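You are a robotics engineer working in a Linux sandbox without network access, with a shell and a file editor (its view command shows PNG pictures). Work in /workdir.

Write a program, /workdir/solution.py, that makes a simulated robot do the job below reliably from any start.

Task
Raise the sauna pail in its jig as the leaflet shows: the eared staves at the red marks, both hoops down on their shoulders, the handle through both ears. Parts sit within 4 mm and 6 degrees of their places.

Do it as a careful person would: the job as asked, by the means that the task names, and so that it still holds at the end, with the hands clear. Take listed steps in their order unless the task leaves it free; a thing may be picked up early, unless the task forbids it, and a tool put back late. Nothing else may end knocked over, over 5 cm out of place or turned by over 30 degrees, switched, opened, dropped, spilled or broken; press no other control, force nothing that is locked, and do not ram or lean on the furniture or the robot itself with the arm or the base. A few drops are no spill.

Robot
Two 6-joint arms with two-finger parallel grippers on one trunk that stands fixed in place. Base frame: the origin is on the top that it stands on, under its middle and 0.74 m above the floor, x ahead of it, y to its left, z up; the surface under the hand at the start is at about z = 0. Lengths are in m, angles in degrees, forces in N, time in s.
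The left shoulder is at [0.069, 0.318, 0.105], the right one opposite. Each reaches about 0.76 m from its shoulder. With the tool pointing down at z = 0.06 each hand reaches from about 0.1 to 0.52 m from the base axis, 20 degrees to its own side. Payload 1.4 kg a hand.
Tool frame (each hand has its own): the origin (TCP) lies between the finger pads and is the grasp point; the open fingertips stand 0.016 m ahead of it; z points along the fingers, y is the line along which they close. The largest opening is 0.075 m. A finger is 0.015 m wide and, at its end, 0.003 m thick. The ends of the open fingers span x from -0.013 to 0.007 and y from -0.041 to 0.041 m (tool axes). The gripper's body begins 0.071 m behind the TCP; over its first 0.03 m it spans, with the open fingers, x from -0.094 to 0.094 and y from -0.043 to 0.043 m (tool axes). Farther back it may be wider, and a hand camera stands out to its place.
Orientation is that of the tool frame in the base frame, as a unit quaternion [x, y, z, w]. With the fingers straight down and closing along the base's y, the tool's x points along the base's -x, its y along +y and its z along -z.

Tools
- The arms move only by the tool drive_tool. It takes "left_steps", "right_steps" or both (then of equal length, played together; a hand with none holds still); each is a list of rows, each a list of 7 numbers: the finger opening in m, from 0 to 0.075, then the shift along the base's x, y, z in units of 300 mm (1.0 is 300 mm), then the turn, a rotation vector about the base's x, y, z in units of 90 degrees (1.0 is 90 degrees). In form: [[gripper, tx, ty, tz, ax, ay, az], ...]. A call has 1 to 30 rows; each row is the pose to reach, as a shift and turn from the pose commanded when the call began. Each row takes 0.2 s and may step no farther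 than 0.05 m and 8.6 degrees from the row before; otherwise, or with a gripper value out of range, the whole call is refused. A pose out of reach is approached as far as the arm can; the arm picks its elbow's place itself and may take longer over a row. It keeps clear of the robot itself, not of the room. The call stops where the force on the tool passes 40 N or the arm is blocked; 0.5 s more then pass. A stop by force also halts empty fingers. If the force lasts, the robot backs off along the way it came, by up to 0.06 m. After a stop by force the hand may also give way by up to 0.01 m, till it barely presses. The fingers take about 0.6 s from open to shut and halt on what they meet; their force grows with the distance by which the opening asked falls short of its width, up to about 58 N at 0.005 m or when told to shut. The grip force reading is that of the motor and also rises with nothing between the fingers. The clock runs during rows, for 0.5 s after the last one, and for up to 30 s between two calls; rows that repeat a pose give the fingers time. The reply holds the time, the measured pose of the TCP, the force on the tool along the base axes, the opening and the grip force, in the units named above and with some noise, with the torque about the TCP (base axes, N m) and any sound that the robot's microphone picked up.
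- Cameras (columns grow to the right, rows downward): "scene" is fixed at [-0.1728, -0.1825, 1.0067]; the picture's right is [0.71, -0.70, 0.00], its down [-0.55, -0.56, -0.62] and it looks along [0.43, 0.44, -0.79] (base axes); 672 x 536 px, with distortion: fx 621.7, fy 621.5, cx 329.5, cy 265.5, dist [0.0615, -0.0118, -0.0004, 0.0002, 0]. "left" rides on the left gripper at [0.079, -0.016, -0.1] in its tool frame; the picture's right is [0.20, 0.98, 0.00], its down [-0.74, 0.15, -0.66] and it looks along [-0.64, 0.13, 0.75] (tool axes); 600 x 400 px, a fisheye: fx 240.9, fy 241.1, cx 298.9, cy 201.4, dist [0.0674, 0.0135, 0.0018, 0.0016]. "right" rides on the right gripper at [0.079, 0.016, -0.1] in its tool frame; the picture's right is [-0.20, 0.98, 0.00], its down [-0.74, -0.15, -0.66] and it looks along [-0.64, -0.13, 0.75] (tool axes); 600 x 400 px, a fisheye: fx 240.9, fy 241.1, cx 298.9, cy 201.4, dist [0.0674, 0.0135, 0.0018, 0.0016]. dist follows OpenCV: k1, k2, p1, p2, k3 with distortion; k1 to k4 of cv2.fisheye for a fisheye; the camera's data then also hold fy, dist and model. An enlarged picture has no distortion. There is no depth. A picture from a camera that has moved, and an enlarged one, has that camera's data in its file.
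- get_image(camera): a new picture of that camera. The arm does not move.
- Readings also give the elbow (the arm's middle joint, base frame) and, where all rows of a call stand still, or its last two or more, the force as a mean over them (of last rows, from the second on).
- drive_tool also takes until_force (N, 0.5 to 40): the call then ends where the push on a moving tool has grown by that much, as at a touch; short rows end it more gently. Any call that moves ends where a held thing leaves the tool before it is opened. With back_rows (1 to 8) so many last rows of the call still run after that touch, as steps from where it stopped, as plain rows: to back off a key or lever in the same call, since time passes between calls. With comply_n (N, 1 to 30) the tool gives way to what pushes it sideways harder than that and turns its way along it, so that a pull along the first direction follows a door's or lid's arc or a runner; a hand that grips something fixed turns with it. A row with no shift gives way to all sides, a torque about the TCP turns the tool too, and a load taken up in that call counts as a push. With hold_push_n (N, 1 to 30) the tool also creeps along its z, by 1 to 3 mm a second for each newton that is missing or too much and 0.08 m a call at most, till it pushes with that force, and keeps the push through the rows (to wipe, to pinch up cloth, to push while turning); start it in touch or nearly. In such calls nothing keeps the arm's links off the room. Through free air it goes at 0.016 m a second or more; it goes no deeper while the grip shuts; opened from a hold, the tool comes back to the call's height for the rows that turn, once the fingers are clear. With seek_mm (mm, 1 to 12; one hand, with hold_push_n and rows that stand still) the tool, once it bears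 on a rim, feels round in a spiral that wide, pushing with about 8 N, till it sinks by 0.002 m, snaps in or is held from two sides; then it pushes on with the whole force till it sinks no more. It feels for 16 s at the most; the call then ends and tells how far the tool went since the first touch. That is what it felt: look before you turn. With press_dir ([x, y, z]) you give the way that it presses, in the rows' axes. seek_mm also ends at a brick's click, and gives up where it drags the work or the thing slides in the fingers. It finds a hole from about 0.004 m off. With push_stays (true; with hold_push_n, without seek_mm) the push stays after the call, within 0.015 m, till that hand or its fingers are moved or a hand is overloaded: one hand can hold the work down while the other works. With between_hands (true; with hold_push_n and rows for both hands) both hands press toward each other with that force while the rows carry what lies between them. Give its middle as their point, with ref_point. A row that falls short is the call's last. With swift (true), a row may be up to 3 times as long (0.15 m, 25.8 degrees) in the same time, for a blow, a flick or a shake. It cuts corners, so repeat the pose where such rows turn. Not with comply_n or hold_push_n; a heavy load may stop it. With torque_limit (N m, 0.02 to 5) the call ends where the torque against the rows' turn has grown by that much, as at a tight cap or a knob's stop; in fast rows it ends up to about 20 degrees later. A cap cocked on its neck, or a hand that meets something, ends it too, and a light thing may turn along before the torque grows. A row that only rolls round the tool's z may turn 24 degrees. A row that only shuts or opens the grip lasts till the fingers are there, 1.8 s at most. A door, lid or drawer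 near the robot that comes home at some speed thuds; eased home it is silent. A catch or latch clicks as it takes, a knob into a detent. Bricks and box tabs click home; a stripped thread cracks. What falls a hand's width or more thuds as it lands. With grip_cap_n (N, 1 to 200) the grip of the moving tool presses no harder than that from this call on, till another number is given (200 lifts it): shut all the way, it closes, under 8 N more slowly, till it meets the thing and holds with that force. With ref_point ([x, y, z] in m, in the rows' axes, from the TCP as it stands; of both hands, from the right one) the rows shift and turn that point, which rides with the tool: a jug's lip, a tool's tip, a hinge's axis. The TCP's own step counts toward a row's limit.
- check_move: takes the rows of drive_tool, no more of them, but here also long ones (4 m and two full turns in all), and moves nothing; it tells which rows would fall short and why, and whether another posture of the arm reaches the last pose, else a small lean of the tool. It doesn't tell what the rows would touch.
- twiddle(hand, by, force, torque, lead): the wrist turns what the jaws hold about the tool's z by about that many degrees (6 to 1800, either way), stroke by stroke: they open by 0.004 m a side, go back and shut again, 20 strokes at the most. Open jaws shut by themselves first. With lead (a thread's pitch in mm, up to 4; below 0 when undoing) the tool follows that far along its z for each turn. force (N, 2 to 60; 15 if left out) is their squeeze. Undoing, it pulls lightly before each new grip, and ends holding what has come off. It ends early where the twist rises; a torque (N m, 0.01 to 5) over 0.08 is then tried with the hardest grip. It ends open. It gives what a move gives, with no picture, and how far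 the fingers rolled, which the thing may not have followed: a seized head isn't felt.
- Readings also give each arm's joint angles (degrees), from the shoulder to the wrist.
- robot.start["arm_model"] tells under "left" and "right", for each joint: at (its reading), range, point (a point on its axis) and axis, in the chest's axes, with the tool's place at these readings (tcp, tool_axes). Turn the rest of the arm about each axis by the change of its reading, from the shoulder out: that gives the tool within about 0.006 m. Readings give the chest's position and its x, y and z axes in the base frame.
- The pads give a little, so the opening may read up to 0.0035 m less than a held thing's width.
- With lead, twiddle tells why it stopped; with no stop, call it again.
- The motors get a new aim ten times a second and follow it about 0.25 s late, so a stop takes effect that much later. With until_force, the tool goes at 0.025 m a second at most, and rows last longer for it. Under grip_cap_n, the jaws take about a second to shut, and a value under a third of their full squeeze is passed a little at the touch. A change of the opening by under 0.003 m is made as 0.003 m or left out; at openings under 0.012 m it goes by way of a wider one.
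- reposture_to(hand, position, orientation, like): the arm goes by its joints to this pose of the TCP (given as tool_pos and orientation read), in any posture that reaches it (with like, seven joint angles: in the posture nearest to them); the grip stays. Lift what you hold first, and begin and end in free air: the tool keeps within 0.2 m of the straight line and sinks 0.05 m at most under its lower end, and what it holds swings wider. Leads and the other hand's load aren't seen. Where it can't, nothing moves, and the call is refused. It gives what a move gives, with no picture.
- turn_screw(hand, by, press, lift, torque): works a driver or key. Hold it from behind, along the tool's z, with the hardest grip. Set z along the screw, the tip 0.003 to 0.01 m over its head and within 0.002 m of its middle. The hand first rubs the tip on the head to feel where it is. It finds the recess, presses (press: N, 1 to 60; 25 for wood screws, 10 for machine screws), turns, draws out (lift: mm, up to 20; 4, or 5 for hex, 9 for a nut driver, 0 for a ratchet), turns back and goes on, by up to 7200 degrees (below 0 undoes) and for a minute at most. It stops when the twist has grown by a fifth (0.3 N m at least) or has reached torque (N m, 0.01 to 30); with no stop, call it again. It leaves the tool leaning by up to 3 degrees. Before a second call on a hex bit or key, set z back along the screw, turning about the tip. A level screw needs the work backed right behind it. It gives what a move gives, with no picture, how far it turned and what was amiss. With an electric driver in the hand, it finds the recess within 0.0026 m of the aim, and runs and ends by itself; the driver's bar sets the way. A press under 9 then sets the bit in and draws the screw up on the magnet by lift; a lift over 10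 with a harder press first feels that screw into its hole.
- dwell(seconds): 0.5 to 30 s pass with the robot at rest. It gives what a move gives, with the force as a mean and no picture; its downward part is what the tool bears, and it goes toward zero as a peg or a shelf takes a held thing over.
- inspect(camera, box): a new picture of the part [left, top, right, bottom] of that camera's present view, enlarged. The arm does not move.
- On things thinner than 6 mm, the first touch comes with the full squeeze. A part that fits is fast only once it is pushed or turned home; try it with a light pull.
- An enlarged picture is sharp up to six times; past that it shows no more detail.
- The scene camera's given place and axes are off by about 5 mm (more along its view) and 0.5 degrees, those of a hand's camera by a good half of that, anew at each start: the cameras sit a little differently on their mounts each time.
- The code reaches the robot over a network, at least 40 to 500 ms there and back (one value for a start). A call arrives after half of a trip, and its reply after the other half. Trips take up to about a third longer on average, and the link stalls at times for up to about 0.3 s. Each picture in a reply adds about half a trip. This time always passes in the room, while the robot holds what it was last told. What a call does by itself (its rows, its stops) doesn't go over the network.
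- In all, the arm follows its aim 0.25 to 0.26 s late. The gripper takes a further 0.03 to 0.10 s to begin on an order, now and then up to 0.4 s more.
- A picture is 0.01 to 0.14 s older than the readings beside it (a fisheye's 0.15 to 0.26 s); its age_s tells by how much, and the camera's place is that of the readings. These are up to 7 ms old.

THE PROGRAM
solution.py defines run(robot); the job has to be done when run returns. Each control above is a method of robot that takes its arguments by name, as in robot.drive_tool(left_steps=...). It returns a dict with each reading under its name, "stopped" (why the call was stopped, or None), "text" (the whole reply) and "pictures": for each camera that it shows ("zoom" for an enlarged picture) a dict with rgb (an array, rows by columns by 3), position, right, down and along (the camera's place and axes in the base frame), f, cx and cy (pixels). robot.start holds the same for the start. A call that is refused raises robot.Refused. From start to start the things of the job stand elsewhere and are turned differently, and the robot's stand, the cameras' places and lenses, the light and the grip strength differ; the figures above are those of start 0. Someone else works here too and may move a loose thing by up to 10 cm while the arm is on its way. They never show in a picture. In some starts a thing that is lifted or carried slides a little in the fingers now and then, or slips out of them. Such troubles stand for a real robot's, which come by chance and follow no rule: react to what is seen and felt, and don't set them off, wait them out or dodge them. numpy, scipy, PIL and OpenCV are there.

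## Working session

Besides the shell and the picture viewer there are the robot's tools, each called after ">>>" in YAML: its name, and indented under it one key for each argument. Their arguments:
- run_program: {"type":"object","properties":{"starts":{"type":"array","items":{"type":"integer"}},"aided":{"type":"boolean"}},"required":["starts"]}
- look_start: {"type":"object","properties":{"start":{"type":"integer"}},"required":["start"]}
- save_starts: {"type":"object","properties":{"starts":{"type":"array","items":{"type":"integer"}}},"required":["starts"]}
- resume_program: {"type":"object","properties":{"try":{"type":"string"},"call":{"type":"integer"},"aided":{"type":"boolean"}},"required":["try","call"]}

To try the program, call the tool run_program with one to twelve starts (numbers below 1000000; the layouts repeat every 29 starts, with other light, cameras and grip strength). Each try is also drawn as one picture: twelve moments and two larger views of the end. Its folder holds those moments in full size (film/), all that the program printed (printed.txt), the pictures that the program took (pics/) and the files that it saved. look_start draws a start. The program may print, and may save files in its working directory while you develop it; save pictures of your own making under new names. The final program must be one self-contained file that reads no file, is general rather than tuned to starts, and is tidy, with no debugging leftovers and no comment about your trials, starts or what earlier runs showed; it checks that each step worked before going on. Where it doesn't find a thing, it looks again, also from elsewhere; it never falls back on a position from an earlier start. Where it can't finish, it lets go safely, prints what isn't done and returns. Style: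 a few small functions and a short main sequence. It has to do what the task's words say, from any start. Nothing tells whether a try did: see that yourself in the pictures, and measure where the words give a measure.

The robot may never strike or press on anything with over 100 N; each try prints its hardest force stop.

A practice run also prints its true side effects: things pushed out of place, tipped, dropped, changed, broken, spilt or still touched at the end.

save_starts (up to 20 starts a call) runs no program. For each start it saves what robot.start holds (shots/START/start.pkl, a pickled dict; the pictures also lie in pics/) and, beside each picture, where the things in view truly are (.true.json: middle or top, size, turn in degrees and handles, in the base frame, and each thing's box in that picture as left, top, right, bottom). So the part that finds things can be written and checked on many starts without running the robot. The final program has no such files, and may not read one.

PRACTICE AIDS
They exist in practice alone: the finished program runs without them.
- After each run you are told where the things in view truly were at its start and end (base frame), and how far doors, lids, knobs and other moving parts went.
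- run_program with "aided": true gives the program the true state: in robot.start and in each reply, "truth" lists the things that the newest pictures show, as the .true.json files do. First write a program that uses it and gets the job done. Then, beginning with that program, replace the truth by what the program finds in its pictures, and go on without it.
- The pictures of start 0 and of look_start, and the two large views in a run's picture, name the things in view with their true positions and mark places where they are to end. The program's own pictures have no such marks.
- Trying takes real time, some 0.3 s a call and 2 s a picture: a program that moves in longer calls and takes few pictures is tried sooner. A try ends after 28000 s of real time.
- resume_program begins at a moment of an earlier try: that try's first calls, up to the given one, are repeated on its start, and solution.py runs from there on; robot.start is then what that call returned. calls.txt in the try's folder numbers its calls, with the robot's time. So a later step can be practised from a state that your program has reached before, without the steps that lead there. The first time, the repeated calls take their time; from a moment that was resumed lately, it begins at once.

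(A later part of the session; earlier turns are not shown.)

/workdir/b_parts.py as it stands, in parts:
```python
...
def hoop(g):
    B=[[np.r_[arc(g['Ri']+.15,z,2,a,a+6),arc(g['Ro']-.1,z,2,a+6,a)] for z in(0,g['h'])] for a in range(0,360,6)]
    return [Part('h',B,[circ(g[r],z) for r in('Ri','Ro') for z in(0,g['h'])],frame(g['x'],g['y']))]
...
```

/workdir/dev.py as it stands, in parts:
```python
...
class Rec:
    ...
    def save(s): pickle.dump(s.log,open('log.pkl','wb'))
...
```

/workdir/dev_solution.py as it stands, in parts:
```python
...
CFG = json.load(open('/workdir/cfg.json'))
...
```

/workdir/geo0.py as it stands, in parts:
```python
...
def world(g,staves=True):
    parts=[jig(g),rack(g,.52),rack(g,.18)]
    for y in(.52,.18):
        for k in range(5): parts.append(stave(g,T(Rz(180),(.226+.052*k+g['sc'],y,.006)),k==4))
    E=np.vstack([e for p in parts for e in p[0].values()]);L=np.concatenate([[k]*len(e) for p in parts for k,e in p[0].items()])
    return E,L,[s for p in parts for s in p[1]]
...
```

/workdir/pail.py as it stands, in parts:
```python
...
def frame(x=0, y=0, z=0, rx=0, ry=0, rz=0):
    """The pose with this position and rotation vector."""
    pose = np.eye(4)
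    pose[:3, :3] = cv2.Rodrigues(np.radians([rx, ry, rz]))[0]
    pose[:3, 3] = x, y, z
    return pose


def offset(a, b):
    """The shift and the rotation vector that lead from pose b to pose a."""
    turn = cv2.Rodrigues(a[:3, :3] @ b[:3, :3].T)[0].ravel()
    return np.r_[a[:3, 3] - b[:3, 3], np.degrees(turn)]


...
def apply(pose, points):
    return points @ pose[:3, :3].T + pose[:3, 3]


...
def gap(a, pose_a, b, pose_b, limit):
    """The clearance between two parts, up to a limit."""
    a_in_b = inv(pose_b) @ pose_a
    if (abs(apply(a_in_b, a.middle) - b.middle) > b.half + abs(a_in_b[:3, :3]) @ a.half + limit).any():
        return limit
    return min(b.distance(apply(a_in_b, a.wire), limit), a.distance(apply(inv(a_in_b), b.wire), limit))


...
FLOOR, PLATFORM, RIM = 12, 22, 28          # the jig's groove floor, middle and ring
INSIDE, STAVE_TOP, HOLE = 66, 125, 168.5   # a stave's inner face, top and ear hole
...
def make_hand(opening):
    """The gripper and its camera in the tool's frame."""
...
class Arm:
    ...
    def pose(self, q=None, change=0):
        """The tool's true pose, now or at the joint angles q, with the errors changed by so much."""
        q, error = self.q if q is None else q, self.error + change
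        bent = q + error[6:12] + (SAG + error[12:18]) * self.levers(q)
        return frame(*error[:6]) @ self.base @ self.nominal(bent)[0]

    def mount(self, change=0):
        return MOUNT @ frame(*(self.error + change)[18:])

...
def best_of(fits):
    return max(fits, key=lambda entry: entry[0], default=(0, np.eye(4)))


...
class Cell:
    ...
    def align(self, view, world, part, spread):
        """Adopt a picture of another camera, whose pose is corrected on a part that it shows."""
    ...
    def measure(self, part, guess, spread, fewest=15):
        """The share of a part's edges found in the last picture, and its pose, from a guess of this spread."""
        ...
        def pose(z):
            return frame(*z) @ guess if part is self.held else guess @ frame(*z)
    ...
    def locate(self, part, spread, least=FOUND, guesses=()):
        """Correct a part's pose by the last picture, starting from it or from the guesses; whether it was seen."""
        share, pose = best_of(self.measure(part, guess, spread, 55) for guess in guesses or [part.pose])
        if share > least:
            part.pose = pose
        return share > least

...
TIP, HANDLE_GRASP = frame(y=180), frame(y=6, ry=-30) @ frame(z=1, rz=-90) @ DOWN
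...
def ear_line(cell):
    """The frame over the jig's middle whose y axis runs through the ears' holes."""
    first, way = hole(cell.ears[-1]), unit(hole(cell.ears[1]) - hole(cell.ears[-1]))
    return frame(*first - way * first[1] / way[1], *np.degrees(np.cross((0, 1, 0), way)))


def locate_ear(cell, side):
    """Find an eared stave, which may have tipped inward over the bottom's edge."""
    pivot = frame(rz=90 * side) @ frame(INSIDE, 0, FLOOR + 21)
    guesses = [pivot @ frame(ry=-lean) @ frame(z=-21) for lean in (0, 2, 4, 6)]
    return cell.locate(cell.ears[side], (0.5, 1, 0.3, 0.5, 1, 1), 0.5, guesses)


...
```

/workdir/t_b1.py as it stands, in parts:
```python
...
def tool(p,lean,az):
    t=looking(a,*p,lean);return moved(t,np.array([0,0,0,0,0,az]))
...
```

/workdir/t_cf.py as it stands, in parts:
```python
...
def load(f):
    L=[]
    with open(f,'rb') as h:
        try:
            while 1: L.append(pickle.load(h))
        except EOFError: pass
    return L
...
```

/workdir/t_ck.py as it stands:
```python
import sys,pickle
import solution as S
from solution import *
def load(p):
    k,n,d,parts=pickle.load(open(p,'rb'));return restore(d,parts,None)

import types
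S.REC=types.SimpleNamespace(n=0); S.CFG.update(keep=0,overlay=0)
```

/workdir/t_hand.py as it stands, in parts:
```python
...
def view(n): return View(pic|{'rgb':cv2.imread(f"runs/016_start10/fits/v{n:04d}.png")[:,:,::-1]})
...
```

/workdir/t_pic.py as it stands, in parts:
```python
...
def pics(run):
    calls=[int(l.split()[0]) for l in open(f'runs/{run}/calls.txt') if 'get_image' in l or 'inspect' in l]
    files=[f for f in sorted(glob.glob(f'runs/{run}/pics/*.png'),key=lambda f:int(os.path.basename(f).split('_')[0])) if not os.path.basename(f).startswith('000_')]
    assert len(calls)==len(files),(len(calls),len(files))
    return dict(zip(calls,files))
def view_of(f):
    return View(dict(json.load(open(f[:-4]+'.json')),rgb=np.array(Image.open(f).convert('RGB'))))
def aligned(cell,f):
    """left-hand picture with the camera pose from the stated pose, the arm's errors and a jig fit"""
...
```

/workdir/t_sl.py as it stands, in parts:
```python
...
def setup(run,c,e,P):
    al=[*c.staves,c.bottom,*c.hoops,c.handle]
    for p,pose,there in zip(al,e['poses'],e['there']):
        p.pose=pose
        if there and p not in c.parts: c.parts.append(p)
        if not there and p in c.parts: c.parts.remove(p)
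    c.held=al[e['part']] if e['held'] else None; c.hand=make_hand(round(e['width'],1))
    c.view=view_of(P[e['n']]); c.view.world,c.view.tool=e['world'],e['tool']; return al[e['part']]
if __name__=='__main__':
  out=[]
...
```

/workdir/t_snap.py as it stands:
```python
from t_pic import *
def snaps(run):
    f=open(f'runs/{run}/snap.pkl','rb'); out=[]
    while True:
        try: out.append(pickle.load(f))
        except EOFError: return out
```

```bash
cd /workdir; for s in 18 20 42 33; do echo "=== $s"; sed -n '/== 15 /,/== 16 /p' runs/041_start$s/log.txt | grep -E "glide|TROUB" | cut -c1-200; done; sed -n '/== 17 /,/== 18 /p' runs/041_start18/log.txt | grep -vE "settle|route" | tail -42 | cut -c1-170
```

```text
=== 18
   glide 496 1/6 lag 3.2 [-4.17  5.14 -3.17  1.23  1.17  0.23] want [-0.05  0.37  0.54 -0.83 -0.03 -0.05] got [ 0.    0.28  0.2  -1.97  0.01 -0.29] F [ 0.  -0.1  2.3]
   glide 498 3/6 lag 1.3 [-3.27  2.69 -1.27  0.47  0.74 -0.11] want [-0.    0.5   0.31 -0.68  0.19 -0.36] got [ 0.    0.55  0.02 -1.33  0.48 -0.3 ] F [ 0.6 -0.2  0.8]
   glide 499 4/6 lag 0.6 [-2.18  2.24 -0.63  0.67  0.81 -0.01] want [-0.05  0.35  0.79 -0.18 -0.32 -0.11] got [ 0.    0.15  1.06 -1.3  -0.12 -0.1 ] F [-0.8  0.8  1.7]
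   glide 513 1/5 lag -0.0 [ 2.95 -0.12  1.04  0.03 -0.39 -0.03] want [-0.01 -0.1   0.65 -0.55  0.12  0.  ] got [-0.1  -0.36  0.78 -0.06  0.09 -0.07] F [ 0.4 -0.2 -0.3]
   glide 514 2/5 lag -0.9 [ 2.1   0.51  1.83  0.06 -0.56  0.12] want [ 0.09  0.16  0.52 -1.04  0.15  0.06] got [ 0.12  0.13  0.66 -0.62  0.09  0.  ] F [ 0.1 -0.5  0.3]
   glide 530 1/3 lag 2.0 [ 0.09  2.01 -0.35  0.12  0.11  0.33] want [-0.93 -0.12  0.08 -0.48 -0.39 -0.95] got [-0.53 -0.23  0.07 -0.36 -0.47 -0.8 ] F [ 1.6 -1.4  1.1]
   glide 535 2/4 lag 2.1 [-0.18  0.07 -2.14 -0.27  0.19  0.05] want [-1.81 -0.08  0.69 -0.64 -2.21 -1.01] got [-1.52 -0.08  0.3  -0.42 -1.89 -0.9 ] F [ 1.5 -1.3  0.7]
=== 20
   glide 557 1/6 lag 3.8 [-3.07  3.72 -3.55  1.25  0.99  0.02] want [ 0.03  0.41  0.72 -1.09  0.01  0.02] got [ 0.    0.04  0.86 -2.47 -0.   -0.  ] F [ 0.6 -0.7  1.7]
   glide 559 3/6 lag 3.2 [-2.91  3.37 -2.98  0.86  0.71 -0.08] want [ 0.02  0.69  0.39 -0.8   0.02  0.05] got [ 0.    0.62  0.18 -1.62  0.08  0.11] F [-0.1  0.5  2.2]
   glide 560 4/6 lag 1.7 [-1.9   3.36 -1.45  0.84  0.42  0.21] want [ 0.05  0.55  0.88 -0.29 -0.05 -0.04] got [ 0.01  0.57  0.86 -1.25 -0.34 -0.14] F [0.4 0.7 1.2]
   glide 561 5/6 lag 0.4 [-1.44  2.05 -0.28  0.52  0.24  0.09] want [ 0.06  0.48  0.69 -0.17  0.3   0.12] got [ 0.    0.61  0.71 -0.9   0.11  0.07] F [-0.2  0.3  0.6]
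   glide 562 6/6 lag 0.7 [-1.73  1.95 -0.57  0.48  0.26  0.04] want [ 0.09  0.4   0.62 -0.4   0.2   0.07] got [ 0.    0.53  0.56 -1.04  0.05  0.  ] F [ 1.3 -1.2  1.9]
   glide 575 1/4 lag -1.2 [ 2.27  1.76  1.61  0.12 -0.23  0.21] want [ 0.12 -0.34  0.88 -0.69  0.01  0.05] got [ 0.5  -0.68  1.24 -0.32 -0.01  0.29] F [-0.4  0.2 -0.3]
   glide 576 2/4 lag 2.2 [ 1.45 -2.65 -1.42 -0.13 -0.11 -0.34] want [-0.26  0.01  0.51 -1.05  0.03 -0.2 ] got [-0.98 -0.01  0.14 -0.85 -0.   -0.69] F [ 0.3 -1.6  0. ]
   glide 581 2/6 lag -2.2 [ 0.28 -0.01  2.23 -0.06 -0.3   0.17] want [ 0.04  0.05  0.53 -0.35 -0.01 -0.06] got [ 0.   -0.    0.98 -0.61 -0.04 -0.33] F [ 0.8 -0.5  0.5]
=== 42
   glide 512 1/6 lag 0.8 [-2.06  3.03 -0.43  0.71  0.42 -0.09] want [ 0.03  0.3   0.7  -0.95 -0.   -0.02] got [ 0.    0.41  0.59 -1.73 -0.    0.06] F [-0.8 -0.7  1.2]
   glide 513 2/6 lag -0.3 [-1.56  1.84  0.58  0.73  0.42 -0.15] want [ 0.07  0.21  0.79 -0.16 -0.   -0.1 ] got [ 0.    0.14  1.13 -1.22 -0.    0.  ] F [-0.7  0.5  2. ]
   glide 515 4/6 lag 1.7 [-1.92  2.11 -1.42  0.55  0.34 -0.15] want [ 0.14  0.42  0.57 -0.84 -0.01  0.32] got [ 0.05  0.42  0.32 -1.19  0.01  0.4 ] F [0.6 0.3 1.2]
   glide 516 5/6 lag 1.3 [-1.41  1.42 -1.05  0.46  0.18 -0.14] want [ 0.13  0.37  0.89 -0.61 -0.02 -0.1 ] got [ 0.    0.32  0.73 -0.87 -0.11 -0.06] F [-0.4  0.2  1.1]
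   glide 527 1/5 lag -1.7 [ 3.92  0.36  3.1  -0.01 -0.81  0.11] want [-0.01 -0.22  0.78 -0.65  0.04 -0.04] got [ 0.   -0.49  1.2  -0.07  0.07 -0.19] F [0.6 0.3 1.2]
   glide 528 2/5 lag -1.7 [ 2.1  -0.18  2.42 -0.02 -0.7  -0.1 ] want [-0.03  0.05  0.35 -1.23  0.01  0.1 ] got [ 0.    0.15  0.5  -0.72  0.15  0.2 ] F [-0.9  0.4 -0.1]
   glide 529 3/5 lag -0.8 [ 2.18  0.23  1.56  0.08 -0.59 -0.08] want [-0.04 -0.31  0.62 -1.16 -0.1  -0.14] got [ 0.   -0.23  0.6  -0.53 -0.06  0.  ] F [1.  0.2 0.9]
=== 33
   glide 501 1/6 lag 3.4 [-4.91  4.61 -2.92  1.11  1.14 -0.04] want [ 0.02  0.19  0.72 -0.89  0.02  0.03] got [ 0.    0.08  0.21 -1.89  0.01  0.07] F [0.7 0.6 1.2]
   glide 503 3/6 lag 0.7 [-2.36  2.34 -0.45  0.53  0.46 -0.06] want [ 0.02  0.26  0.83 -0.97 -0.04  0.08] got [ 0.    0.32  0.65 -1.58 -0.1   0.14] F [-0.4  0.6  1.3]
   glide 504 4/6 lag 0.2 [-1.45  1.79 -0.1   0.45  0.43  0.2 ] want [ 0.04  0.17  0.85 -0.27  0.08 -0.03] got [ 0.07  0.2   0.78 -0.72  0.06 -0.24] F [1.1 0.1 0.6]
   glide 517 1/4 lag 0.4 [ 2.76  0.74  1.19  0.36 -0.36 -0.12] want [ 0.09 -0.14  0.74 -0.67  0.24  0.09] got [ 0.   -0.33  0.84 -0.08 -0.04  0.3 ] F [0.6 0.3 1.3]
   glide 518 2/4 lag -1.4 [ 3.09  1.27  3.56  0.07 -0.98  0.29] want [ 0.19  0.06  0.64 -1.27  0.53 -0.12] got [ 0.39  0.07  0.96 -0.66  0.48 -0.2 ] F [-0.1  1.   0.5]
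   glide 519 3/4 lag 0.9 [ 2.6   0.42  0.4   0.03 -0.37 -0.02] want [-0.11 -0.14  0.41 -1.28  0.3   0.17] got [ 0.   -0.26  0.32 -0.61  0.35  0.31] F [ 1.2 -0.2  0.8]
   glide 520 4/4 lag -0.7 [ 1.75  0.09  1.82  0.09 -0.53  0.06] want [-0.02 -0.01  0.82 -1.34  0.19 -0.06] got [-0.14  0.    0.96 -1.05  0.06 -0.22] F [ 1.2 -0.9  0.2]
   glide 538 2/4 lag 1.4 [-0.89 -1.51 -1.44 -0.4   0.39 -0.09] want [-1.52  0.15  0.46 -0.46 -1.92 -0.64] got [-1.58  0.    0.46 -0.84 -1.61 -0.79] F [-0.6 -1.   0.7]
   glide 539 3/4 lag 4.9 [-3.26 -3.78 -4.92 -0.93  1.09 -0.54] want [-1.59  0.09  0.47 -0.2  -2.35 -0.66] got [-1.57  0.02  0.05 -0.89 -1.45 -0.51] F [-0.2 -2.3  3.4]
   glide 540 4/4 lag 7.7 [-3.24 -5.41 -7.72 -1.14  1.46 -0.71] want [-1.67  0.06  0.89  0.14 -2.93 -0.94] got [-1.97 -0.16  0.09 -0.54 -2.03 -1.  ] F [-0.8 -1.6  5.3]
   TROUBLE at call 542: the way is blocked
   glide 543 1/10 lag 2.3 [ 0.87 -1.25  2.15 -0.13 -0.27 -0.11] want [ 0.88  0.22 -0.9   1.    0.75  0.51] got [ 0.57  0.09 -0.33  0.67  0.81  0.21] F [ 0.4  0.9 -0.9]
   glide 544 2/10 lag 2.0 [ 1.92  0.25  2.66  0.09 -0.89  0.03] want [ 1.19  0.38 -1.48  1.34  0.69  0.83] got [ 1.22  0.53 -1.18  1.76  0.76  0.78] F [-1.6  1.2 -3.7]
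   glide 545 3/10 lag 1.1 [ 1.64 -0.34  1.42  0.11 -0.63 -0.12] want [ 0.87  0.12 -1.22  0.6   0.68  0.6 ] got [ 0.67  0.26 -1.15  0.99  0.65  0.52] F [-0.9  1.7 -3.2]
   glide 556 1/4 lag -4.1 [ 1.17  1.62  4.27  0.44 -0.82  0.09] want [-0.08 -0.3   0.93 -0.7  -0.1  -0.1 ] got [ 0.   -0.08  1.36 -0.4  -0.46  0.1 ] F [ 0.5 -0.1  0.8]
   glide 576 3/3 lag -0.7 [-1.15 -0.84 -1.6  -0.09  0.33 -0.07] want [-0.57 -0.47  0.45 -0.78  0.01 -0.88] got [-0.73 -0.44  0.26 -1.03  0.02 -1.  ] F [ 1.6 -2.4  1.4]
   glide 579 5/7 lag 3.7 [ 0.04  1.42 -4.17  0.42  0.36  0.21] want [-0.23  0.72 -0.08  0.18 -0.06 -0.38] got [-0.12  0.21  0.01  0.   -0.06 -0.5 ] F [-1.5  0.9  0.3]
   glide 580 6/7 lag -4.4 [-1.85 -1.55  4.01 -0.34 -0.13 -0.03] want [-0.28  1.05 -0.18 -0.26 -0.03 -0.05] got [-0.52  1.51 -0.12 -0.53  0.   -0.3 ] F [-3.   3.4 -0.4]
   [583] handle 0.81 n124 [-0.22  0.09  0.71  0.15 -0.    0.46]
   [583] handle 0.80 n124 [-0.11  0.15  0.13  0.1  -0.    0.06]
   near True [ 0.39 -0.05  0.79  0.18 -0.24  0.37] 6 6
   width 12.5
   [587] handle 0.81 n113 [ 0.   -0.24 -0.16  0.03  0.04  0.35]
   [587] handle 0.79 n107 [-0.95 -0.09  0.85  0.03  1.47  0.15]
   [587] handle 0.80 n112 [-0.12  2.58 -5.37 -0.74  0.8   0.32]
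   [587] handle 0.56 n109 [-3.95  1.22 -6.05 -0.63 -1.21  0.41]
   [587] handle 0.56 n122 [-1.82  3.29  4.99 -2.96 -5.16  0.62]
   [587] handle 0.26 n105 [ 1.73 -0.95 -1.45  0.96  3.79 -5.15]
   [592] jig 0.91 n798 [-16.73   3.69   7.95  -0.2    2.49  -1.24]
   [593] jig 0.91 n144 [-0.6   0.76  0.46  0.09  0.03  0.1 ]
   [593] handle 0.88 n107 [-0.03  0.09  0.01 -0.   -0.   -0.11]
   [594] eared stave 0.61 n136 [ 0.01 -0.    0.01 -0.25  0.3  -0.26]
   [594] handle 0.76 n168 [ 0.04 -0.07 -0.11  0.   -0.71  0.36]
   [594] handle 0.76 n168 [ 0.04 -0.06 -0.11  0.   -0.71  0.36]
   [594] eared stave 0.76 n76 [ 0.01 -2.07  0.63  1.24  0.   -0.08]
   near False [ 2.78 -8.88  0.34 -0.34  0.24  1.99] 1.3 2
   [601] jig 0.82 n168 [-0.04  0.04  0.26 -0.06 -0.06  0.02]
   [601] handle 0.90 n108 [ 0.05  0.02  0.01 -0.   -0.   -0.27]
   [602] eared stave 0.64 n136 [ 0.01 -0.    0.01 -0.32  0.31 -0.27]
   [602] handle 0.74 n160 [ 0.02 -0.09  0.14  0.   -0.16  0.27]
   [602] handle 0.74 n160 [ 0.02 -0.1   0.15  0.   -0.16  0.28]
   [602] eared stave 0.73 n75 [ 0.    0.28 -0.05  0.11  0.   -0.06]
   near True [ 0.58 -0.34  0.05 -0.37 -0.65  0.  ] 1.3 2
   [649] jig 0.88 n373 [ 0.01 -0.08  0.16 -0.12 -0.05  0.01]
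   [649] handle 0.72 n100 [-0.29  0.01  0.   -0.   -0.   -0.38]
   [650] eared stave 0.77 n61 [ 0.   -0.    0.   -0.26  0.24 -0.3 ]
   [650] handle 0.75 n136 [ 0.37  1.25 -0.25 -0.   -0.2   0.27]
   [650] handle 0.38 n122 [ 0.05  0.21 -0.33  0.    4.78  1.36]
   [650] eared stave 0.77 n62 [ 0.   -0.26 -0.02 -0.1   0.   -0.08]
   near False [ 1.12 -3.07  0.09 -0.33 -0.45 -0.15] 1.3 2
   [654] jig 0.84 n370 [ 0.09 -0.11 -0.06  0.04  0.03 -0.02]
   [654] handle 0.79 n99 [-0.13 -1.23  0.    0.   -0.   -0.27]
   [655] eared stave 0.74 n62 [ 0.   -0.   -0.   -0.17  0.21 -0.17]
   [655] handle 0.61 n131 [ 0.    0.08 -0.51 -0.   -0.13  0.64]
   [655] handle 0.41 n121 [ 0.01  0.07 -0.48  0.    4.72  1.76]
   [655] eared stave 0.66 n67 [ 0.01 -0.4   0.3  -0.16  0.01 -0.05]
   near True [-0.01  0.18  0.08  0.02  0.15 -0.36] 1.3 2
== 18 its centring: call 667, 1940s
```

```bash
cd /workdir; sed -n '/== 15 /,/== 16 /p' runs/041_start33/log.txt | grep -E "\] |settle" | awk '!seen[$1 $2]++' | cut -c1-110; python3 - <<'E'
from t_pic import *
P=pics('041_start33')
a=[Image.open(P[n]).convert('RGB').crop((0,0,330,220)).resize((900,600),Image.BICUBIC) for n in (536,541)] if 536 in P else print(sorted(P)[-75:-40])
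z=Image.open(P[542]).convert('RGB')
M=Image.new('RGB',(1800,1200))
for k,i in enumerate(a): M.paste(i,(900*k,0))
M.paste(z,(0,600)); M.save('v/a.png')
E
```

```text
   [498] narrow hoop 0.85 n334 [-0.34 -1.17  0.46 -0.25 -0.11  0.  ]
   settle 2.00 in 2
   glide 501 1/6 lag 3.4 [-4.91  4.61 -2.92  1.11  1.14 -0.04] want [ 0.02  0.19  0.72 -0.89  0.02  0.03] got 
   glide 503 3/6 lag 0.7 [-2.36  2.34 -0.45  0.53  0.46 -0.06] want [ 0.02  0.26  0.83 -0.97 -0.04  0.08] got 
   glide 504 4/6 lag 0.2 [-1.45  1.79 -0.1   0.45  0.43  0.2 ] want [ 0.04  0.17  0.85 -0.27  0.08 -0.03] got 
   settle 0.81 in 0
   [507] narrow hoop 0.90 n321 [-0.11  0.17  0.37 -0.03 -0.07  0.  ]
   near True [ 0.11  0.76  0.36 -0.2  -0.02  0.17] 6 6
   [511] narrow hoop 0.88 n321 [-0.16  0.48 -0.26  0.16  0.    0.3 ]
   [516] jig 0.97 n177 [-0.39  0.25 -0.04  0.09  0.08  0.05]
   [516] narrow hoop 0.91 n321 [-0.05  0.44 -0.12  0.62  0.03 -0.18]
   glide 517 1/4 lag 0.4 [ 2.76  0.74  1.19  0.36 -0.36 -0.12] want [ 0.09 -0.14  0.74 -0.67  0.24  0.09] got 
   glide 518 2/4 lag -1.4 [ 3.09  1.27  3.56  0.07 -0.98  0.29] want [ 0.19  0.06  0.64 -1.27  0.53 -0.12] got
   glide 519 3/4 lag 0.9 [ 2.6   0.42  0.4   0.03 -0.37 -0.02] want [-0.11 -0.14  0.41 -1.28  0.3   0.17] got 
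   glide 520 4/4 lag -0.7 [ 1.75  0.09  1.82  0.09 -0.53  0.06] want [-0.02 -0.01  0.82 -1.34  0.19 -0.06] got
   settle 0.46 in 4
   [525] jig 0.96 n169 [-0.14 -0.02  0.06  0.    0.01 -0.01]
   [525] narrow hoop 0.93 n321 [-0.05  0.45 -0.12  0.68  0.08 -0.24]
   [532] jig 0.96 n166 [-0.13 -0.35 -0.16 -0.09  0.04 -0.1 ]
   [532] narrow hoop 0.91 n319 [-0.06  0.47 -0.13  0.69  0.11 -0.27]
   [536] jig 0.96 n168 [-0.01 -0.03  0.18  0.   -0.06 -0.01]
   [536] narrow hoop 0.91 n316 [-0.05  0.46 -0.11  0.7   0.12 -0.31]
   glide 538 2/4 lag 1.4 [-0.89 -1.51 -1.44 -0.4   0.39 -0.09] want [-1.52  0.15  0.46 -0.46 -1.92 -0.64] got 
   glide 539 3/4 lag 4.9 [-3.26 -3.78 -4.92 -0.93  1.09 -0.54] want [-1.59  0.09  0.47 -0.2  -2.35 -0.66] got 
   glide 540 4/4 lag 7.7 [-3.24 -5.41 -7.72 -1.14  1.46 -0.71] want [-1.67  0.06  0.89  0.14 -2.93 -0.94] got 
   glide 543 1/10 lag 2.3 [ 0.87 -1.25  2.15 -0.13 -0.27 -0.11] want [ 0.88  0.22 -0.9   1.    0.75  0.51] got
   glide 544 2/10 lag 2.0 [ 1.92  0.25  2.66  0.09 -0.89  0.03] want [ 1.19  0.38 -1.48  1.34  0.69  0.83] got
   glide 545 3/10 lag 1.1 [ 1.64 -0.34  1.42  0.11 -0.63 -0.12] want [ 0.87  0.12 -1.22  0.6   0.68  0.6 ] got
   [555] jig 0.94 n179 [-0.27  0.23  0.01  0.1   0.    0.06]
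   [555] narrow hoop 0.91 n321 [-0.02  0.45 -0.06  0.68  0.1  -0.32]
   glide 556 1/4 lag -4.1 [ 1.17  1.62  4.27  0.44 -0.82  0.09] want [-0.08 -0.3   0.93 -0.7  -0.1  -0.1 ] got
   settle 0.43 in 6
   [566] jig 0.98 n167 [-0.1   0.08  0.14  0.04 -0.01 -0.02]
   [566] narrow hoop 0.92 n321 [-0.03  0.45 -0.08  0.68  0.13 -0.29]
   [573] jig 0.93 n167 [ 0.05 -0.39 -0.1  -0.11 -0.01 -0.1 ]
   [573] narrow hoop 0.91 n318 [-0.02  0.43 -0.06  0.68  0.15 -0.29]
   glide 576 3/3 lag -0.7 [-1.15 -0.84 -1.6  -0.09  0.33 -0.07] want [-0.57 -0.47  0.45 -0.78  0.01 -0.88] got
   [577] jig 0.95 n165 [-0.11  0.01  0.02  0.    0.02 -0.01]
   [577] narrow hoop 0.90 n317 [-0.    0.45 -0.04  0.67  0.15 -0.31]
   [582] jig 0.91 n197 [ 0.08 -0.06  0.   -0.03 -0.01 -0.02]
   [582] narrow hoop 0.90 n307 [-0.07  0.53 -0.12  0.64  0.19 -0.23]
   [587] jig 0.91 n195 [-0.09  0.27  0.06  0.07  0.02  0.09]
   [587] narrow hoop 0.89 n280 [-0.04  0.52 -0.09  0.64  0.22 -0.26]
   [598] jig 0.83 n197 [ 0.19 -0.05  0.01 -0.04 -0.02  0.04]
   [598] narrow hoop 0.93 n274 [-0.06  0.51 -0.11  0.65  0.26 -0.22]
   [601] jig 0.86 n198 [ 0.01  0.06 -0.01 -0.    0.02  0.06]
   [601] narrow hoop 0.90 n273 [-0.08  0.52 -0.13  0.64  0.27 -0.18]
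   settle 0.61 in 1
   [603] jig 0.85 n198 [ 0.04 -0.01 -0.01 -0.02  0.    0.01]
   [603] narrow hoop 0.91 n273 [-0.09  0.5  -0.16  0.54  0.27 -0.  ]
   [605] jig 0.85 n201 [-0.11 -0.08 -0.02 -0.01  0.03 -0.05]
   [605] narrow hoop 0.90 n277 [-0.1   0.48 -0.17  0.46  0.27  0.06]
```

View /workdir/v/a.png

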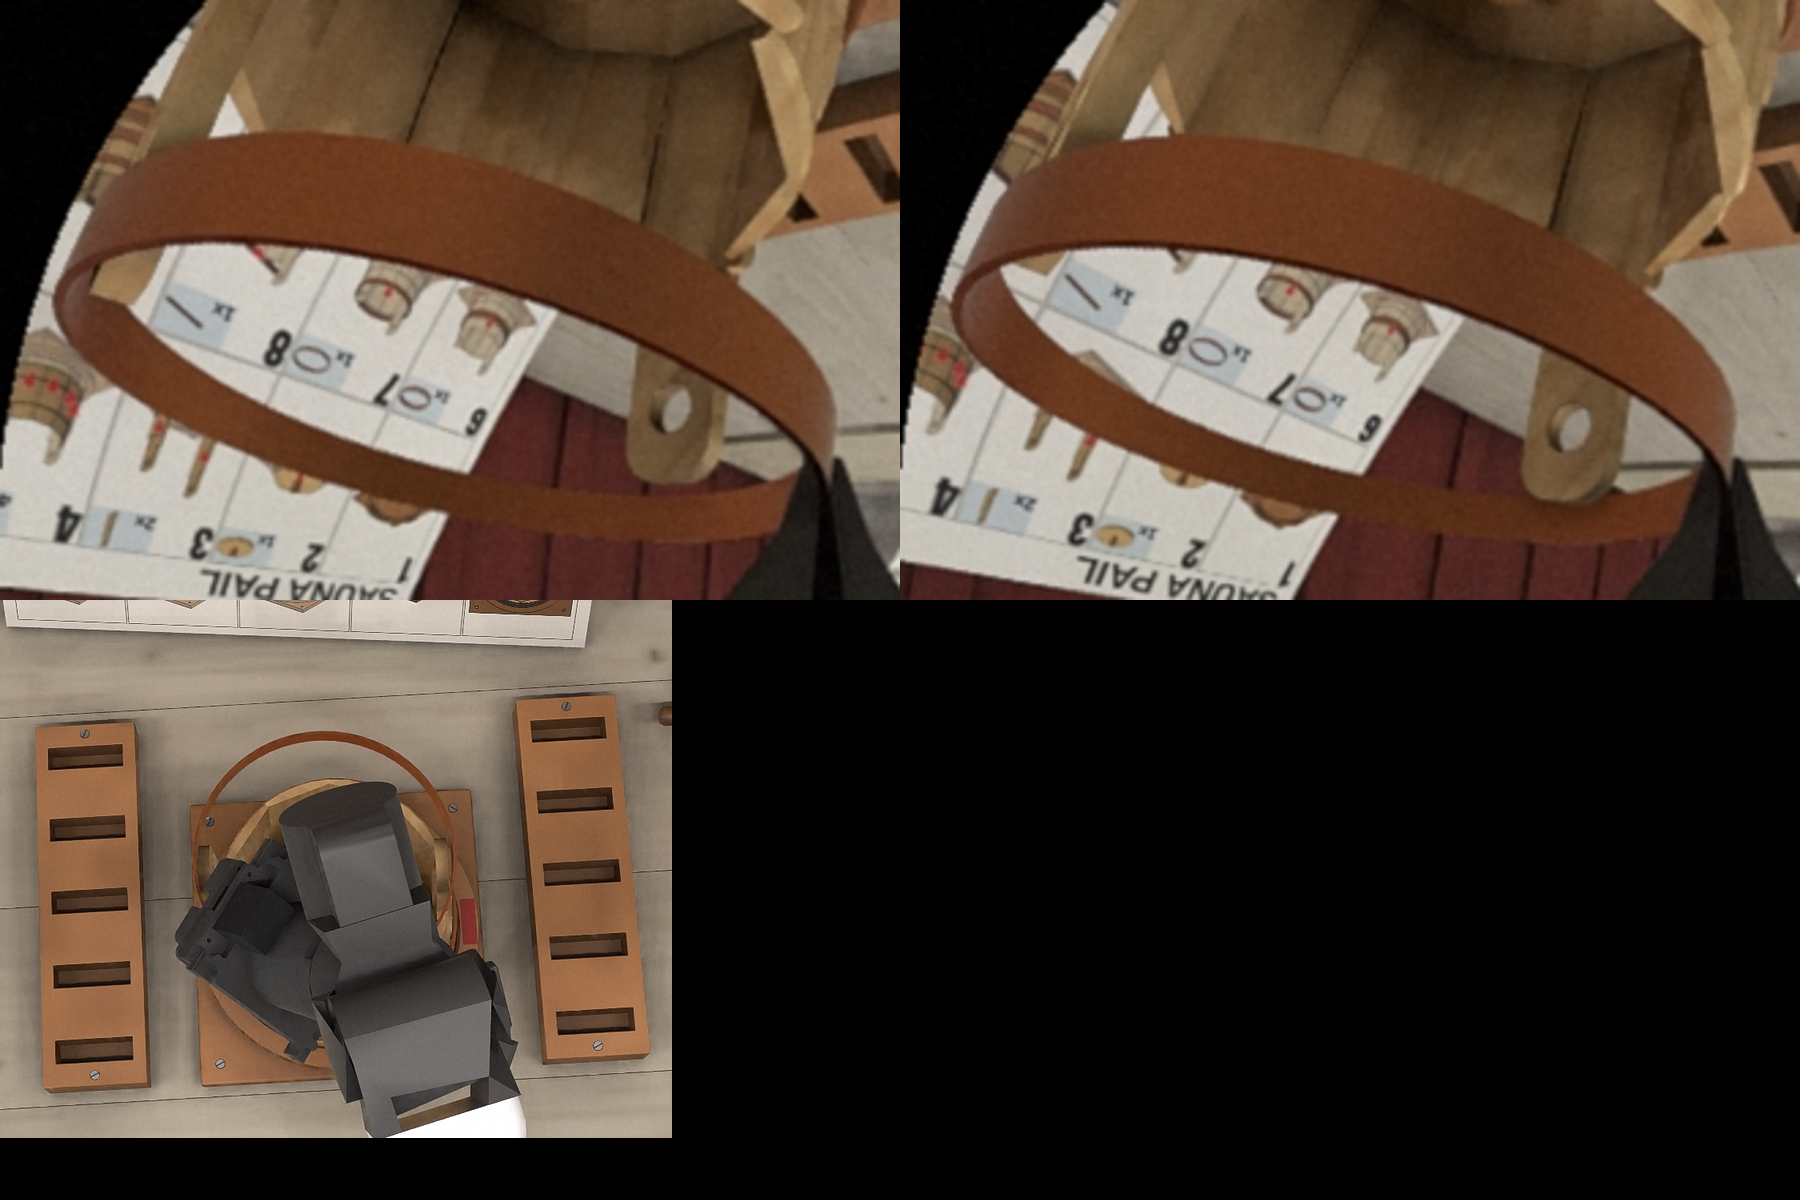

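```bash
cd /workdir; cat > t_blk.py <<'E'
from t_sl import *
run=sys.argv[1]; P=pics(run); E=[e for e in snaps(run) if e['part']==12 and e['held']]
c=load(f'runs/{run}/ck15.pkl'); S.CFG['verbose']=0
for n in map(int,sys.argv[2:]):
    e=max((e for e in E if e['n']<=n),key=lambda e:(e['n'],e['r'][0])); hoop=setup(run,c,e,P); hoop.pose=e['r'][1]
    ok=aligned(c,P[n]); c.view.tool=e['tool']; tool=inv(c.view.world)@c.view.tool
    sh,g=c.measure(hoop,hoop.pose,(1,1,1,1,1,1)); H=tool@g@frame(rz=-145)
    print(n,ok,'hoop %.2f'%sh,offset(H,np.eye(4)),'in hand',offset(g@inv(hoop.pose),np.eye(4)))
    for side,ear in c.ears.items():
        piv=frame(rz=90*side)@frame(INSIDE+.2,0,FLOOR)
        s,p=best_of(c.measure(ear,piv@frame(ry=l),(.5,1,.3,.5,1.5,1.5),20) for l in (-3,-1,1,3))
        print('   ear',side,'%.2f'%s,'top',apply(p,np.array([7,0,190.])),'gap hoop %.1f hand %.1f'%(gap(hoop,tool@g,ear,p,20),gap(c.hand,tool,ear,p,20)))
E
python3 t_blk.py 041_start33 525 532 536 541 573 577 582
```

```text
525 True hoop 0.93 [ -0.02  -3.76 215.6    5.69   0.12   0.07] in hand [-0.    0.04 -0.04  0.01  0.02  0.02]
   ear -1 0.00 top [  0.61 -84.11 201.48] gap hoop 6.2 hand 20.0
   ear 1 0.53 top [  2.05  76.04 202.08] gap hoop 20.0 hand 20.0
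532 True hoop 0.92 [  0.15  -4.41 199.7    5.6   -0.16   0.39] in hand [-0.    0.03 -0.02  0.    0.01  0.01]
   ear -1 0.64 top [  1.28 -73.79 201.97] gap hoop 2.9 hand 20.0
   ear 1 0.61 top [  4.01  79.76 201.8 ] gap hoop 5.0 hand 20.0
536 True hoop 0.91 [ -0.4    2.34 199.02   5.64   0.05  -0.16] in hand [ 0.01  0.04 -0.06  0.03  0.04  0.04]
   ear -1 0.00 top [ -3.3  -76.69 201.53] gap hoop -3.4 hand 20.0
   ear 1 0.69 top [  2.35  79.45 201.87] gap hoop 4.1 hand 20.0
541 True hoop 0.88 [  2.51   8.98 199.13   1.17  -1.93   0.81] in hand [-0.04  0.17 -0.1   0.33 -0.06 -0.24]
   ear -1 0.00 top [  0.   -63.25 202.11] gap hoop 1.4 hand 20.0
   ear 1 0.71 top [  4.08  85.01 201.66] gap hoop -0.5 hand 20.0
573 True hoop 0.93 [ -0.22  -4.19 199.83   5.68   0.01   0.37] in hand [-0.    0.02 -0.01  0.    0.    0.  ]
   ear -1 0.72 top [  1.57 -74.92 201.93] gap hoop 2.5 hand 20.0
   ear 1 0.82 top [  1.15  73.58 201.89] gap hoop 5.1 hand 20.0
577 True hoop 0.89 [ -0.02   3.84 201.41   5.88  -0.3    0.43] in hand [-0.    0.03 -0.04  0.01  0.01  0.02]
   ear -1 0.00 top [  1.22 -74.95 202.03] gap hoop -3.5 hand 20.0
   ear 1 0.82 top [  1.57  76.82 201.97] gap hoop 6.7 hand 20.0
582 True hoop 0.90 [ -1.46   1.69 190.52  -0.29   0.05  -0.12] in hand [ 0.01  0.06 -0.07  0.03  0.05  0.05]
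   ear -1 0.00 top [ -1.67 -72.4  202.04] gap hoop 0.0 hand 20.0
   ear 1 0.80 top [  1.52  73.47 201.94] gap hoop 1.5 hand 20.0
```

```bash
cd /workdir; cat > t_hr.py <<'E'
from t_sl import *
ref='041_start18'; run='040_start18'; P=pics(run); E=[e for e in snaps(ref) if e['part']==13 and e['held']]
def replay(seed,verbose=True):
    S.RNG=np.random.default_rng(seed)
    c=load(f'runs/{ref}/ck17.pkl'); h=c.handle
    aligned(c,P[707]); [S.locate_ear(c,s) for s in c.ears]
    c.parts.remove(h); c.held=h; h.pose=E[0]['r'][1]; c.hand=make_hand(12.5)
    wide=view_of(P[736]); aligned(c,P[737])
    c.align(wide,wide.world@inv(c.arm.base),c.jig,(10,10,10,3,3,3))
    for n,side in ((737,-1),(743,-1),(791,1),(802,1)):
        ok=aligned(c,P[n]); c.view.tool=inv(c.arm.mount()); ear=c.ears[side]; p0=h.pose
        a=c.locate(h,(3,1,.05,.01,.02,1.5)); d0=offset(inv(p0)@h.pose,np.eye(4))
        close=view_of(P[n+1]); b=c.align(close,close.world@wide.stated@wide.world,ear,(.1,.1,.1,.6,.6,.3))
        R=[c.measure(h,h.pose,(.3,.3,1.6*k,.01,k,.5)) for k in (.6,2.5)]
        tip=lambda p:offset(c.arm.pose()@p@TIP,ear_line(c))[:3]
        print(n,ok,a,d0,'ear',b,*['| %.2f %s'%(s,tip(p)) for s,p in R])
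        s,p=best_of(R)
        if s>.45: h.pose=p
        c.locate(c.ears[1],(.1,1.5,.3,.7,.05,.3),.55)
if __name__=='__main__':
    S.fit=S._fit
    for k in range(4): replay(k); print()
E
python3 t_hr.py
```

```text
737 True True [ 0.28 -1.81  0.18 -0.08  0.    0.14] ear True | 0.74 [  0.66 -92.32  -0.69] | 0.75 [  0.67 -92.32  -0.7 ]
743 True True [-0.15  1.67 -0.08 -0.26 -0.    0.46] ear True | 0.77 [ -0.7  -79.17  -0.45] | 0.77 [ -0.7  -79.17  -0.45]
791 True True [ 0.08 -0.26  0.04 -0.29 -0.    0.5 ] ear True | 0.64 [ 1.89 54.42 -0.39] | 0.44 [-5.73 54.05 13.19]
802 True True [-0.09  0.73 -0.04  0.33  0.01 -0.57] ear False | 0.33 [11.74 61.76 -5.44] | 0.35 [ 6.12 61.07  6.33]

737 True True [ 0.29 -1.81  0.18 -0.09  0.    0.15] ear True | 0.75 [  0.72 -92.33  -0.68] | 0.76 [  0.73 -92.34  -0.69]
743 True True [-0.17  1.68 -0.09 -0.28 -0.    0.48] ear True | 0.75 [ -0.7  -79.18  -0.42] | 0.75 [ -0.7  -79.17  -0.42]
791 True True [ 0.09 -0.24  0.05 -0.31 -0.    0.54] ear True | 0.63 [ 1.89 54.51 -0.39] | 0.44 [-3.78 54.1  13.93]
802 True True [-0.16  0.55 -0.08  0.32  0.01 -0.56] ear False | 0.30 [11.7  61.68 -5.45] | 0.33 [ 6.1  61.    6.26]

737 True True [ 0.27 -1.81  0.17 -0.08  0.    0.14] ear True | 0.75 [  0.57 -92.32  -0.64] | 0.75 [  0.58 -92.33  -0.64]
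743 True True [-0.21  1.59 -0.11 -0.26 -0.    0.45] ear True | 0.75 [ -0.63 -79.24  -0.41] | 0.76 [ -0.63 -79.24  -0.41]
791 True True [ 0.06 -0.21  0.03 -0.29 -0.    0.51] ear True | 0.62 [ 1.97 54.43 -0.36] | 0.44 [-6.73 54.07 12.88]
802 True True [-0.12  0.68 -0.06  0.33  0.01 -0.57] ear False | 0.32 [11.8  61.71 -5.38] | 0.35 [ 6.18 61.03  6.3 ]

737 True True [ 0.3  -1.81  0.19 -0.09  0.    0.16] ear True | 0.75 [  0.56 -92.32  -0.71] | 0.76 [  0.56 -92.33  -0.72]
743 True True [-0.14  1.59 -0.08 -0.24 -0.    0.42] ear True | 0.75 [ -0.67 -79.26  -0.49] | 0.75 [ -0.67 -79.26  -0.49]
791 True True [ 0.08 -0.29  0.05 -0.26 -0.    0.45] ear True | 0.63 [ 1.88 54.28 -0.29] | 0.44 [-3.8  53.88 14.01]
802 True True [-0.11  1.01 -0.05  0.33  0.01 -0.58] ear False | 0.33 [11.8  61.84 -5.06] | 0.34 [11.91 61.89 -5.82]
```

```bash
cd /workdir; sed -n 585,641p runs/040_start33/calls.txt | awk '{printf "%s:%s ", $1, substr($4,1,2)} END{print ""}'; cat > t_thr.py <<'E'
from t_sl import *
import glob
rows=[]
for f in sorted(glob.glob('runs/0[34][1567]_*/snap.pkl')):
    run=f.split('/')[1]
    if run<'035': continue
    E=[e for e in snaps(run) if e['part']==13 and e['held'] and not e['fisheye']]
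    for a,b in zip(E[::2],E[1::2]):
        out=[]
        for e in (a,b):
            H=inv(e['world'])@e['tool']@e['r'][1]; h1=apply(e['poses'][9],np.array([3.5,0,HOLE])); h2=apply(e['poses'][4],np.array([3.5,0,HOLE]))
            tip=(H@TIP)[:3,3]; out.append((e['r'][0],norm(apply(inv(H),h1)[::2]),tip))
        second=out[0][2][1]>0; d=norm((out[0][2]-out[1][2])[::2])
        rows.append((second,out[0][0],out[1][0],out[0][1],out[1][1],d))
        if d>1.2 or out[0][0]<.52 or (second and out[0][1]>2): print(run,a['n'],'2nd' if second else '1st','share %.2f %.2f'%(out[0][0],out[1][0]),'off hole %.1f %.1f'%(out[0][1],out[1][1]) if second else '','tips differ %.1f'%d)
R=np.array(rows)
for k in (0,1):
    r=R[R[:,0]==k]; print(k,len(r),'share',np.percentile(r[:,1],[0,5,25,50]),'off',np.percentile(r[:,3],[50,90,99,100]))
E
python3 t_thr.py
```

```text
585:dr 586:dr 587:dr 588:dr 589:dr 590:dr 591:dr 592:dr 593:ge 594:dr 595:ge 596:dr 597:ge 598:dr 599:dr 600:dr 601:dr 602:ge 603:ge 604:in 605:dr 606:dr 607:dr 608:ge 609:in 610:dr 611:dr 612:dr 613:dr 614:dr 615:dr 616:dr 617:dr 618:ge 619:in 620:dr 621:dr 622:dr 623:dr 624:dr 625:ge 626:in 627:dr 628:dr 629:dr 630:ge 631:in 632:dr 633:dr 634:dr 635:dr 636:dr 637:dr 638:dr 639:dr 640:dr 641:dw 
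035_start31 648 2nd share 0.63 0.31 off hole 0.8 4.0 tips differ 15.0
035_start31 664 2nd share 0.62 0.28 off hole 0.4 4.2 tips differ 15.1
035_start40 616 2nd share 0.63 0.25 off hole 0.7 7.3 tips differ 25.8
035_start40 622 2nd share 0.66 0.22 off hole 0.9 2.8 tips differ 15.2
035_start51 696 2nd share 0.78 0.29 off hole 0.8 4.6 tips differ 15.6
035_start51 699 2nd share 0.79 0.29 off hole 0.7 4.5 tips differ 14.3
036_start47 626 2nd share 0.82 0.36 off hole 1.2 3.4 tips differ 12.9
036_start47 629 2nd share 0.65 0.28 off hole 0.2 3.7 tips differ 15.2
036_start51 612 2nd share 0.80 0.32 off hole 1.3 4.4 tips differ 14.9
036_start52 628 2nd share 0.70 0.28 off hole 0.8 5.4 tips differ 18.2
036_start52 633 2nd share 0.82 0.29 off hole 0.6 5.0 tips differ 16.4
037_start61 889 2nd share 0.67 0.25 off hole 0.6 3.9 tips differ 15.8
037_start61 899 2nd share 0.64 0.31 off hole 0.2 3.6 tips differ 13.8
037_start62 588 1st share 0.55 0.32  tips differ 4.7
037_start62 596 1st share 0.59 0.25  tips differ 3.5
041_start18 650 2nd share 0.75 0.38 off hole 1.1 4.7 tips differ 15.3
041_start18 655 2nd share 0.61 0.41 off hole 0.8 4.2 tips differ 15.0
041_start20 724 2nd share 0.79 0.80 off hole 0.2 0.3 tips differ 1.6
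041_start33 640 1st share 0.46 0.49  tips differ 0.0
0 78 share [0.46 0.59 0.74 0.82] off [0.99 4.56 7.43 8.42]
1 62 share [0.55 0.61 0.65 0.71] off [0.62 1.2  1.46 1.52]
```

```bash
cd /workdir; ls; ls src; wc -l src/*; cat build.sh
```

```text
AB.pkl
__pycache__
ana1.py
ana2.py
ana3.py
b_all.py
b_jig.py
b_parts.py
b_stave.py
ba0.pkl
ba0.py
ba1.pkl
ba1.py
ba2.py
build.sh
bundle.py
cams.pkl
cfg.json
dev.py
dev_solution.py
fing.py
fing2.py
geo0.py
gs.pkl
held.pkl
kin.py
mont.py
old
ov.sh
pail.py
pics
runs
scenecams.pkl
shots
snap.pkl
solution.py
src
start0
t1.py
t2.py
t_b1.py
t_blk.py
t_cf.py
t_ck.py
t_cl.py
t_cmp.py
t_cover.py
t_d1.py
t_d2.py
t_d3.py
t_dr.py
t_e1.py
t_e2.py
t_e3.py
t_e4.py
t_e5.py
t_e6.py
t_e7.py
t_end.py
t_g4.py
t_gam.py
t_grasp.py
t_grasp2.py
t_grasp3.py
t_gs.py
t_h1.py
t_h2.py
t_h3.py
t_h4.py
t_h5.py
t_hand.py
t_hd.py
t_hg.py
t_hoop.py
t_hp.py
t_hr.py
t_lead.py
t_lead2.py
t_lead3.py
t_leaf.py
t_leaf2.py
t_leaf3.py
t_lim.py
t_look.py
t_m2.py
t_m3.py
t_m4.py
t_m5.py
t_mock.py
t_off.py
t_pic.py
t_pin.py
t_pk.py
t_pk2.py
t_press.py
t_q.py
t_rod.py
t_rod2.py
t_rod3.py
t_rod4.py
t_rt.py
t_scene.py
t_scene2.py
t_seat.py
t_seat2.py
t_servo.py
t_sh2.py
t_sh3.py
t_show.py
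t_sl.py
t_snap.py
t_st.py
t_sv.py
t_sv2.py
t_sv3.py
t_thr.py
t_v.py
v
vis0.py
x_drop.py
x_glide.py
x_metro.py
x_pinch.py
x_show.py
x_snap.py
a_geo.py
b_models.py
c_vision.py
d_arm.py
e_cell.py
f_find.py
g_job.py
z_dev.py
  143 src/a_geo.py
  102 src/b_models.py
  144 src/c_vision.py
  220 src/d_arm.py
  152 src/e_cell.py
  110 src/f_find.py
  354 src/g_job.py
  120 src/z_dev.py
 1345 total
#!/bin/sh
cd /workdir; cat src/[a-y]_*.py > pail.py; cat pail.py src/z_dev.py > solution.py
[ -n "$1" ] && echo "$1" > cfg.json; python3 -m py_compile solution.py
```

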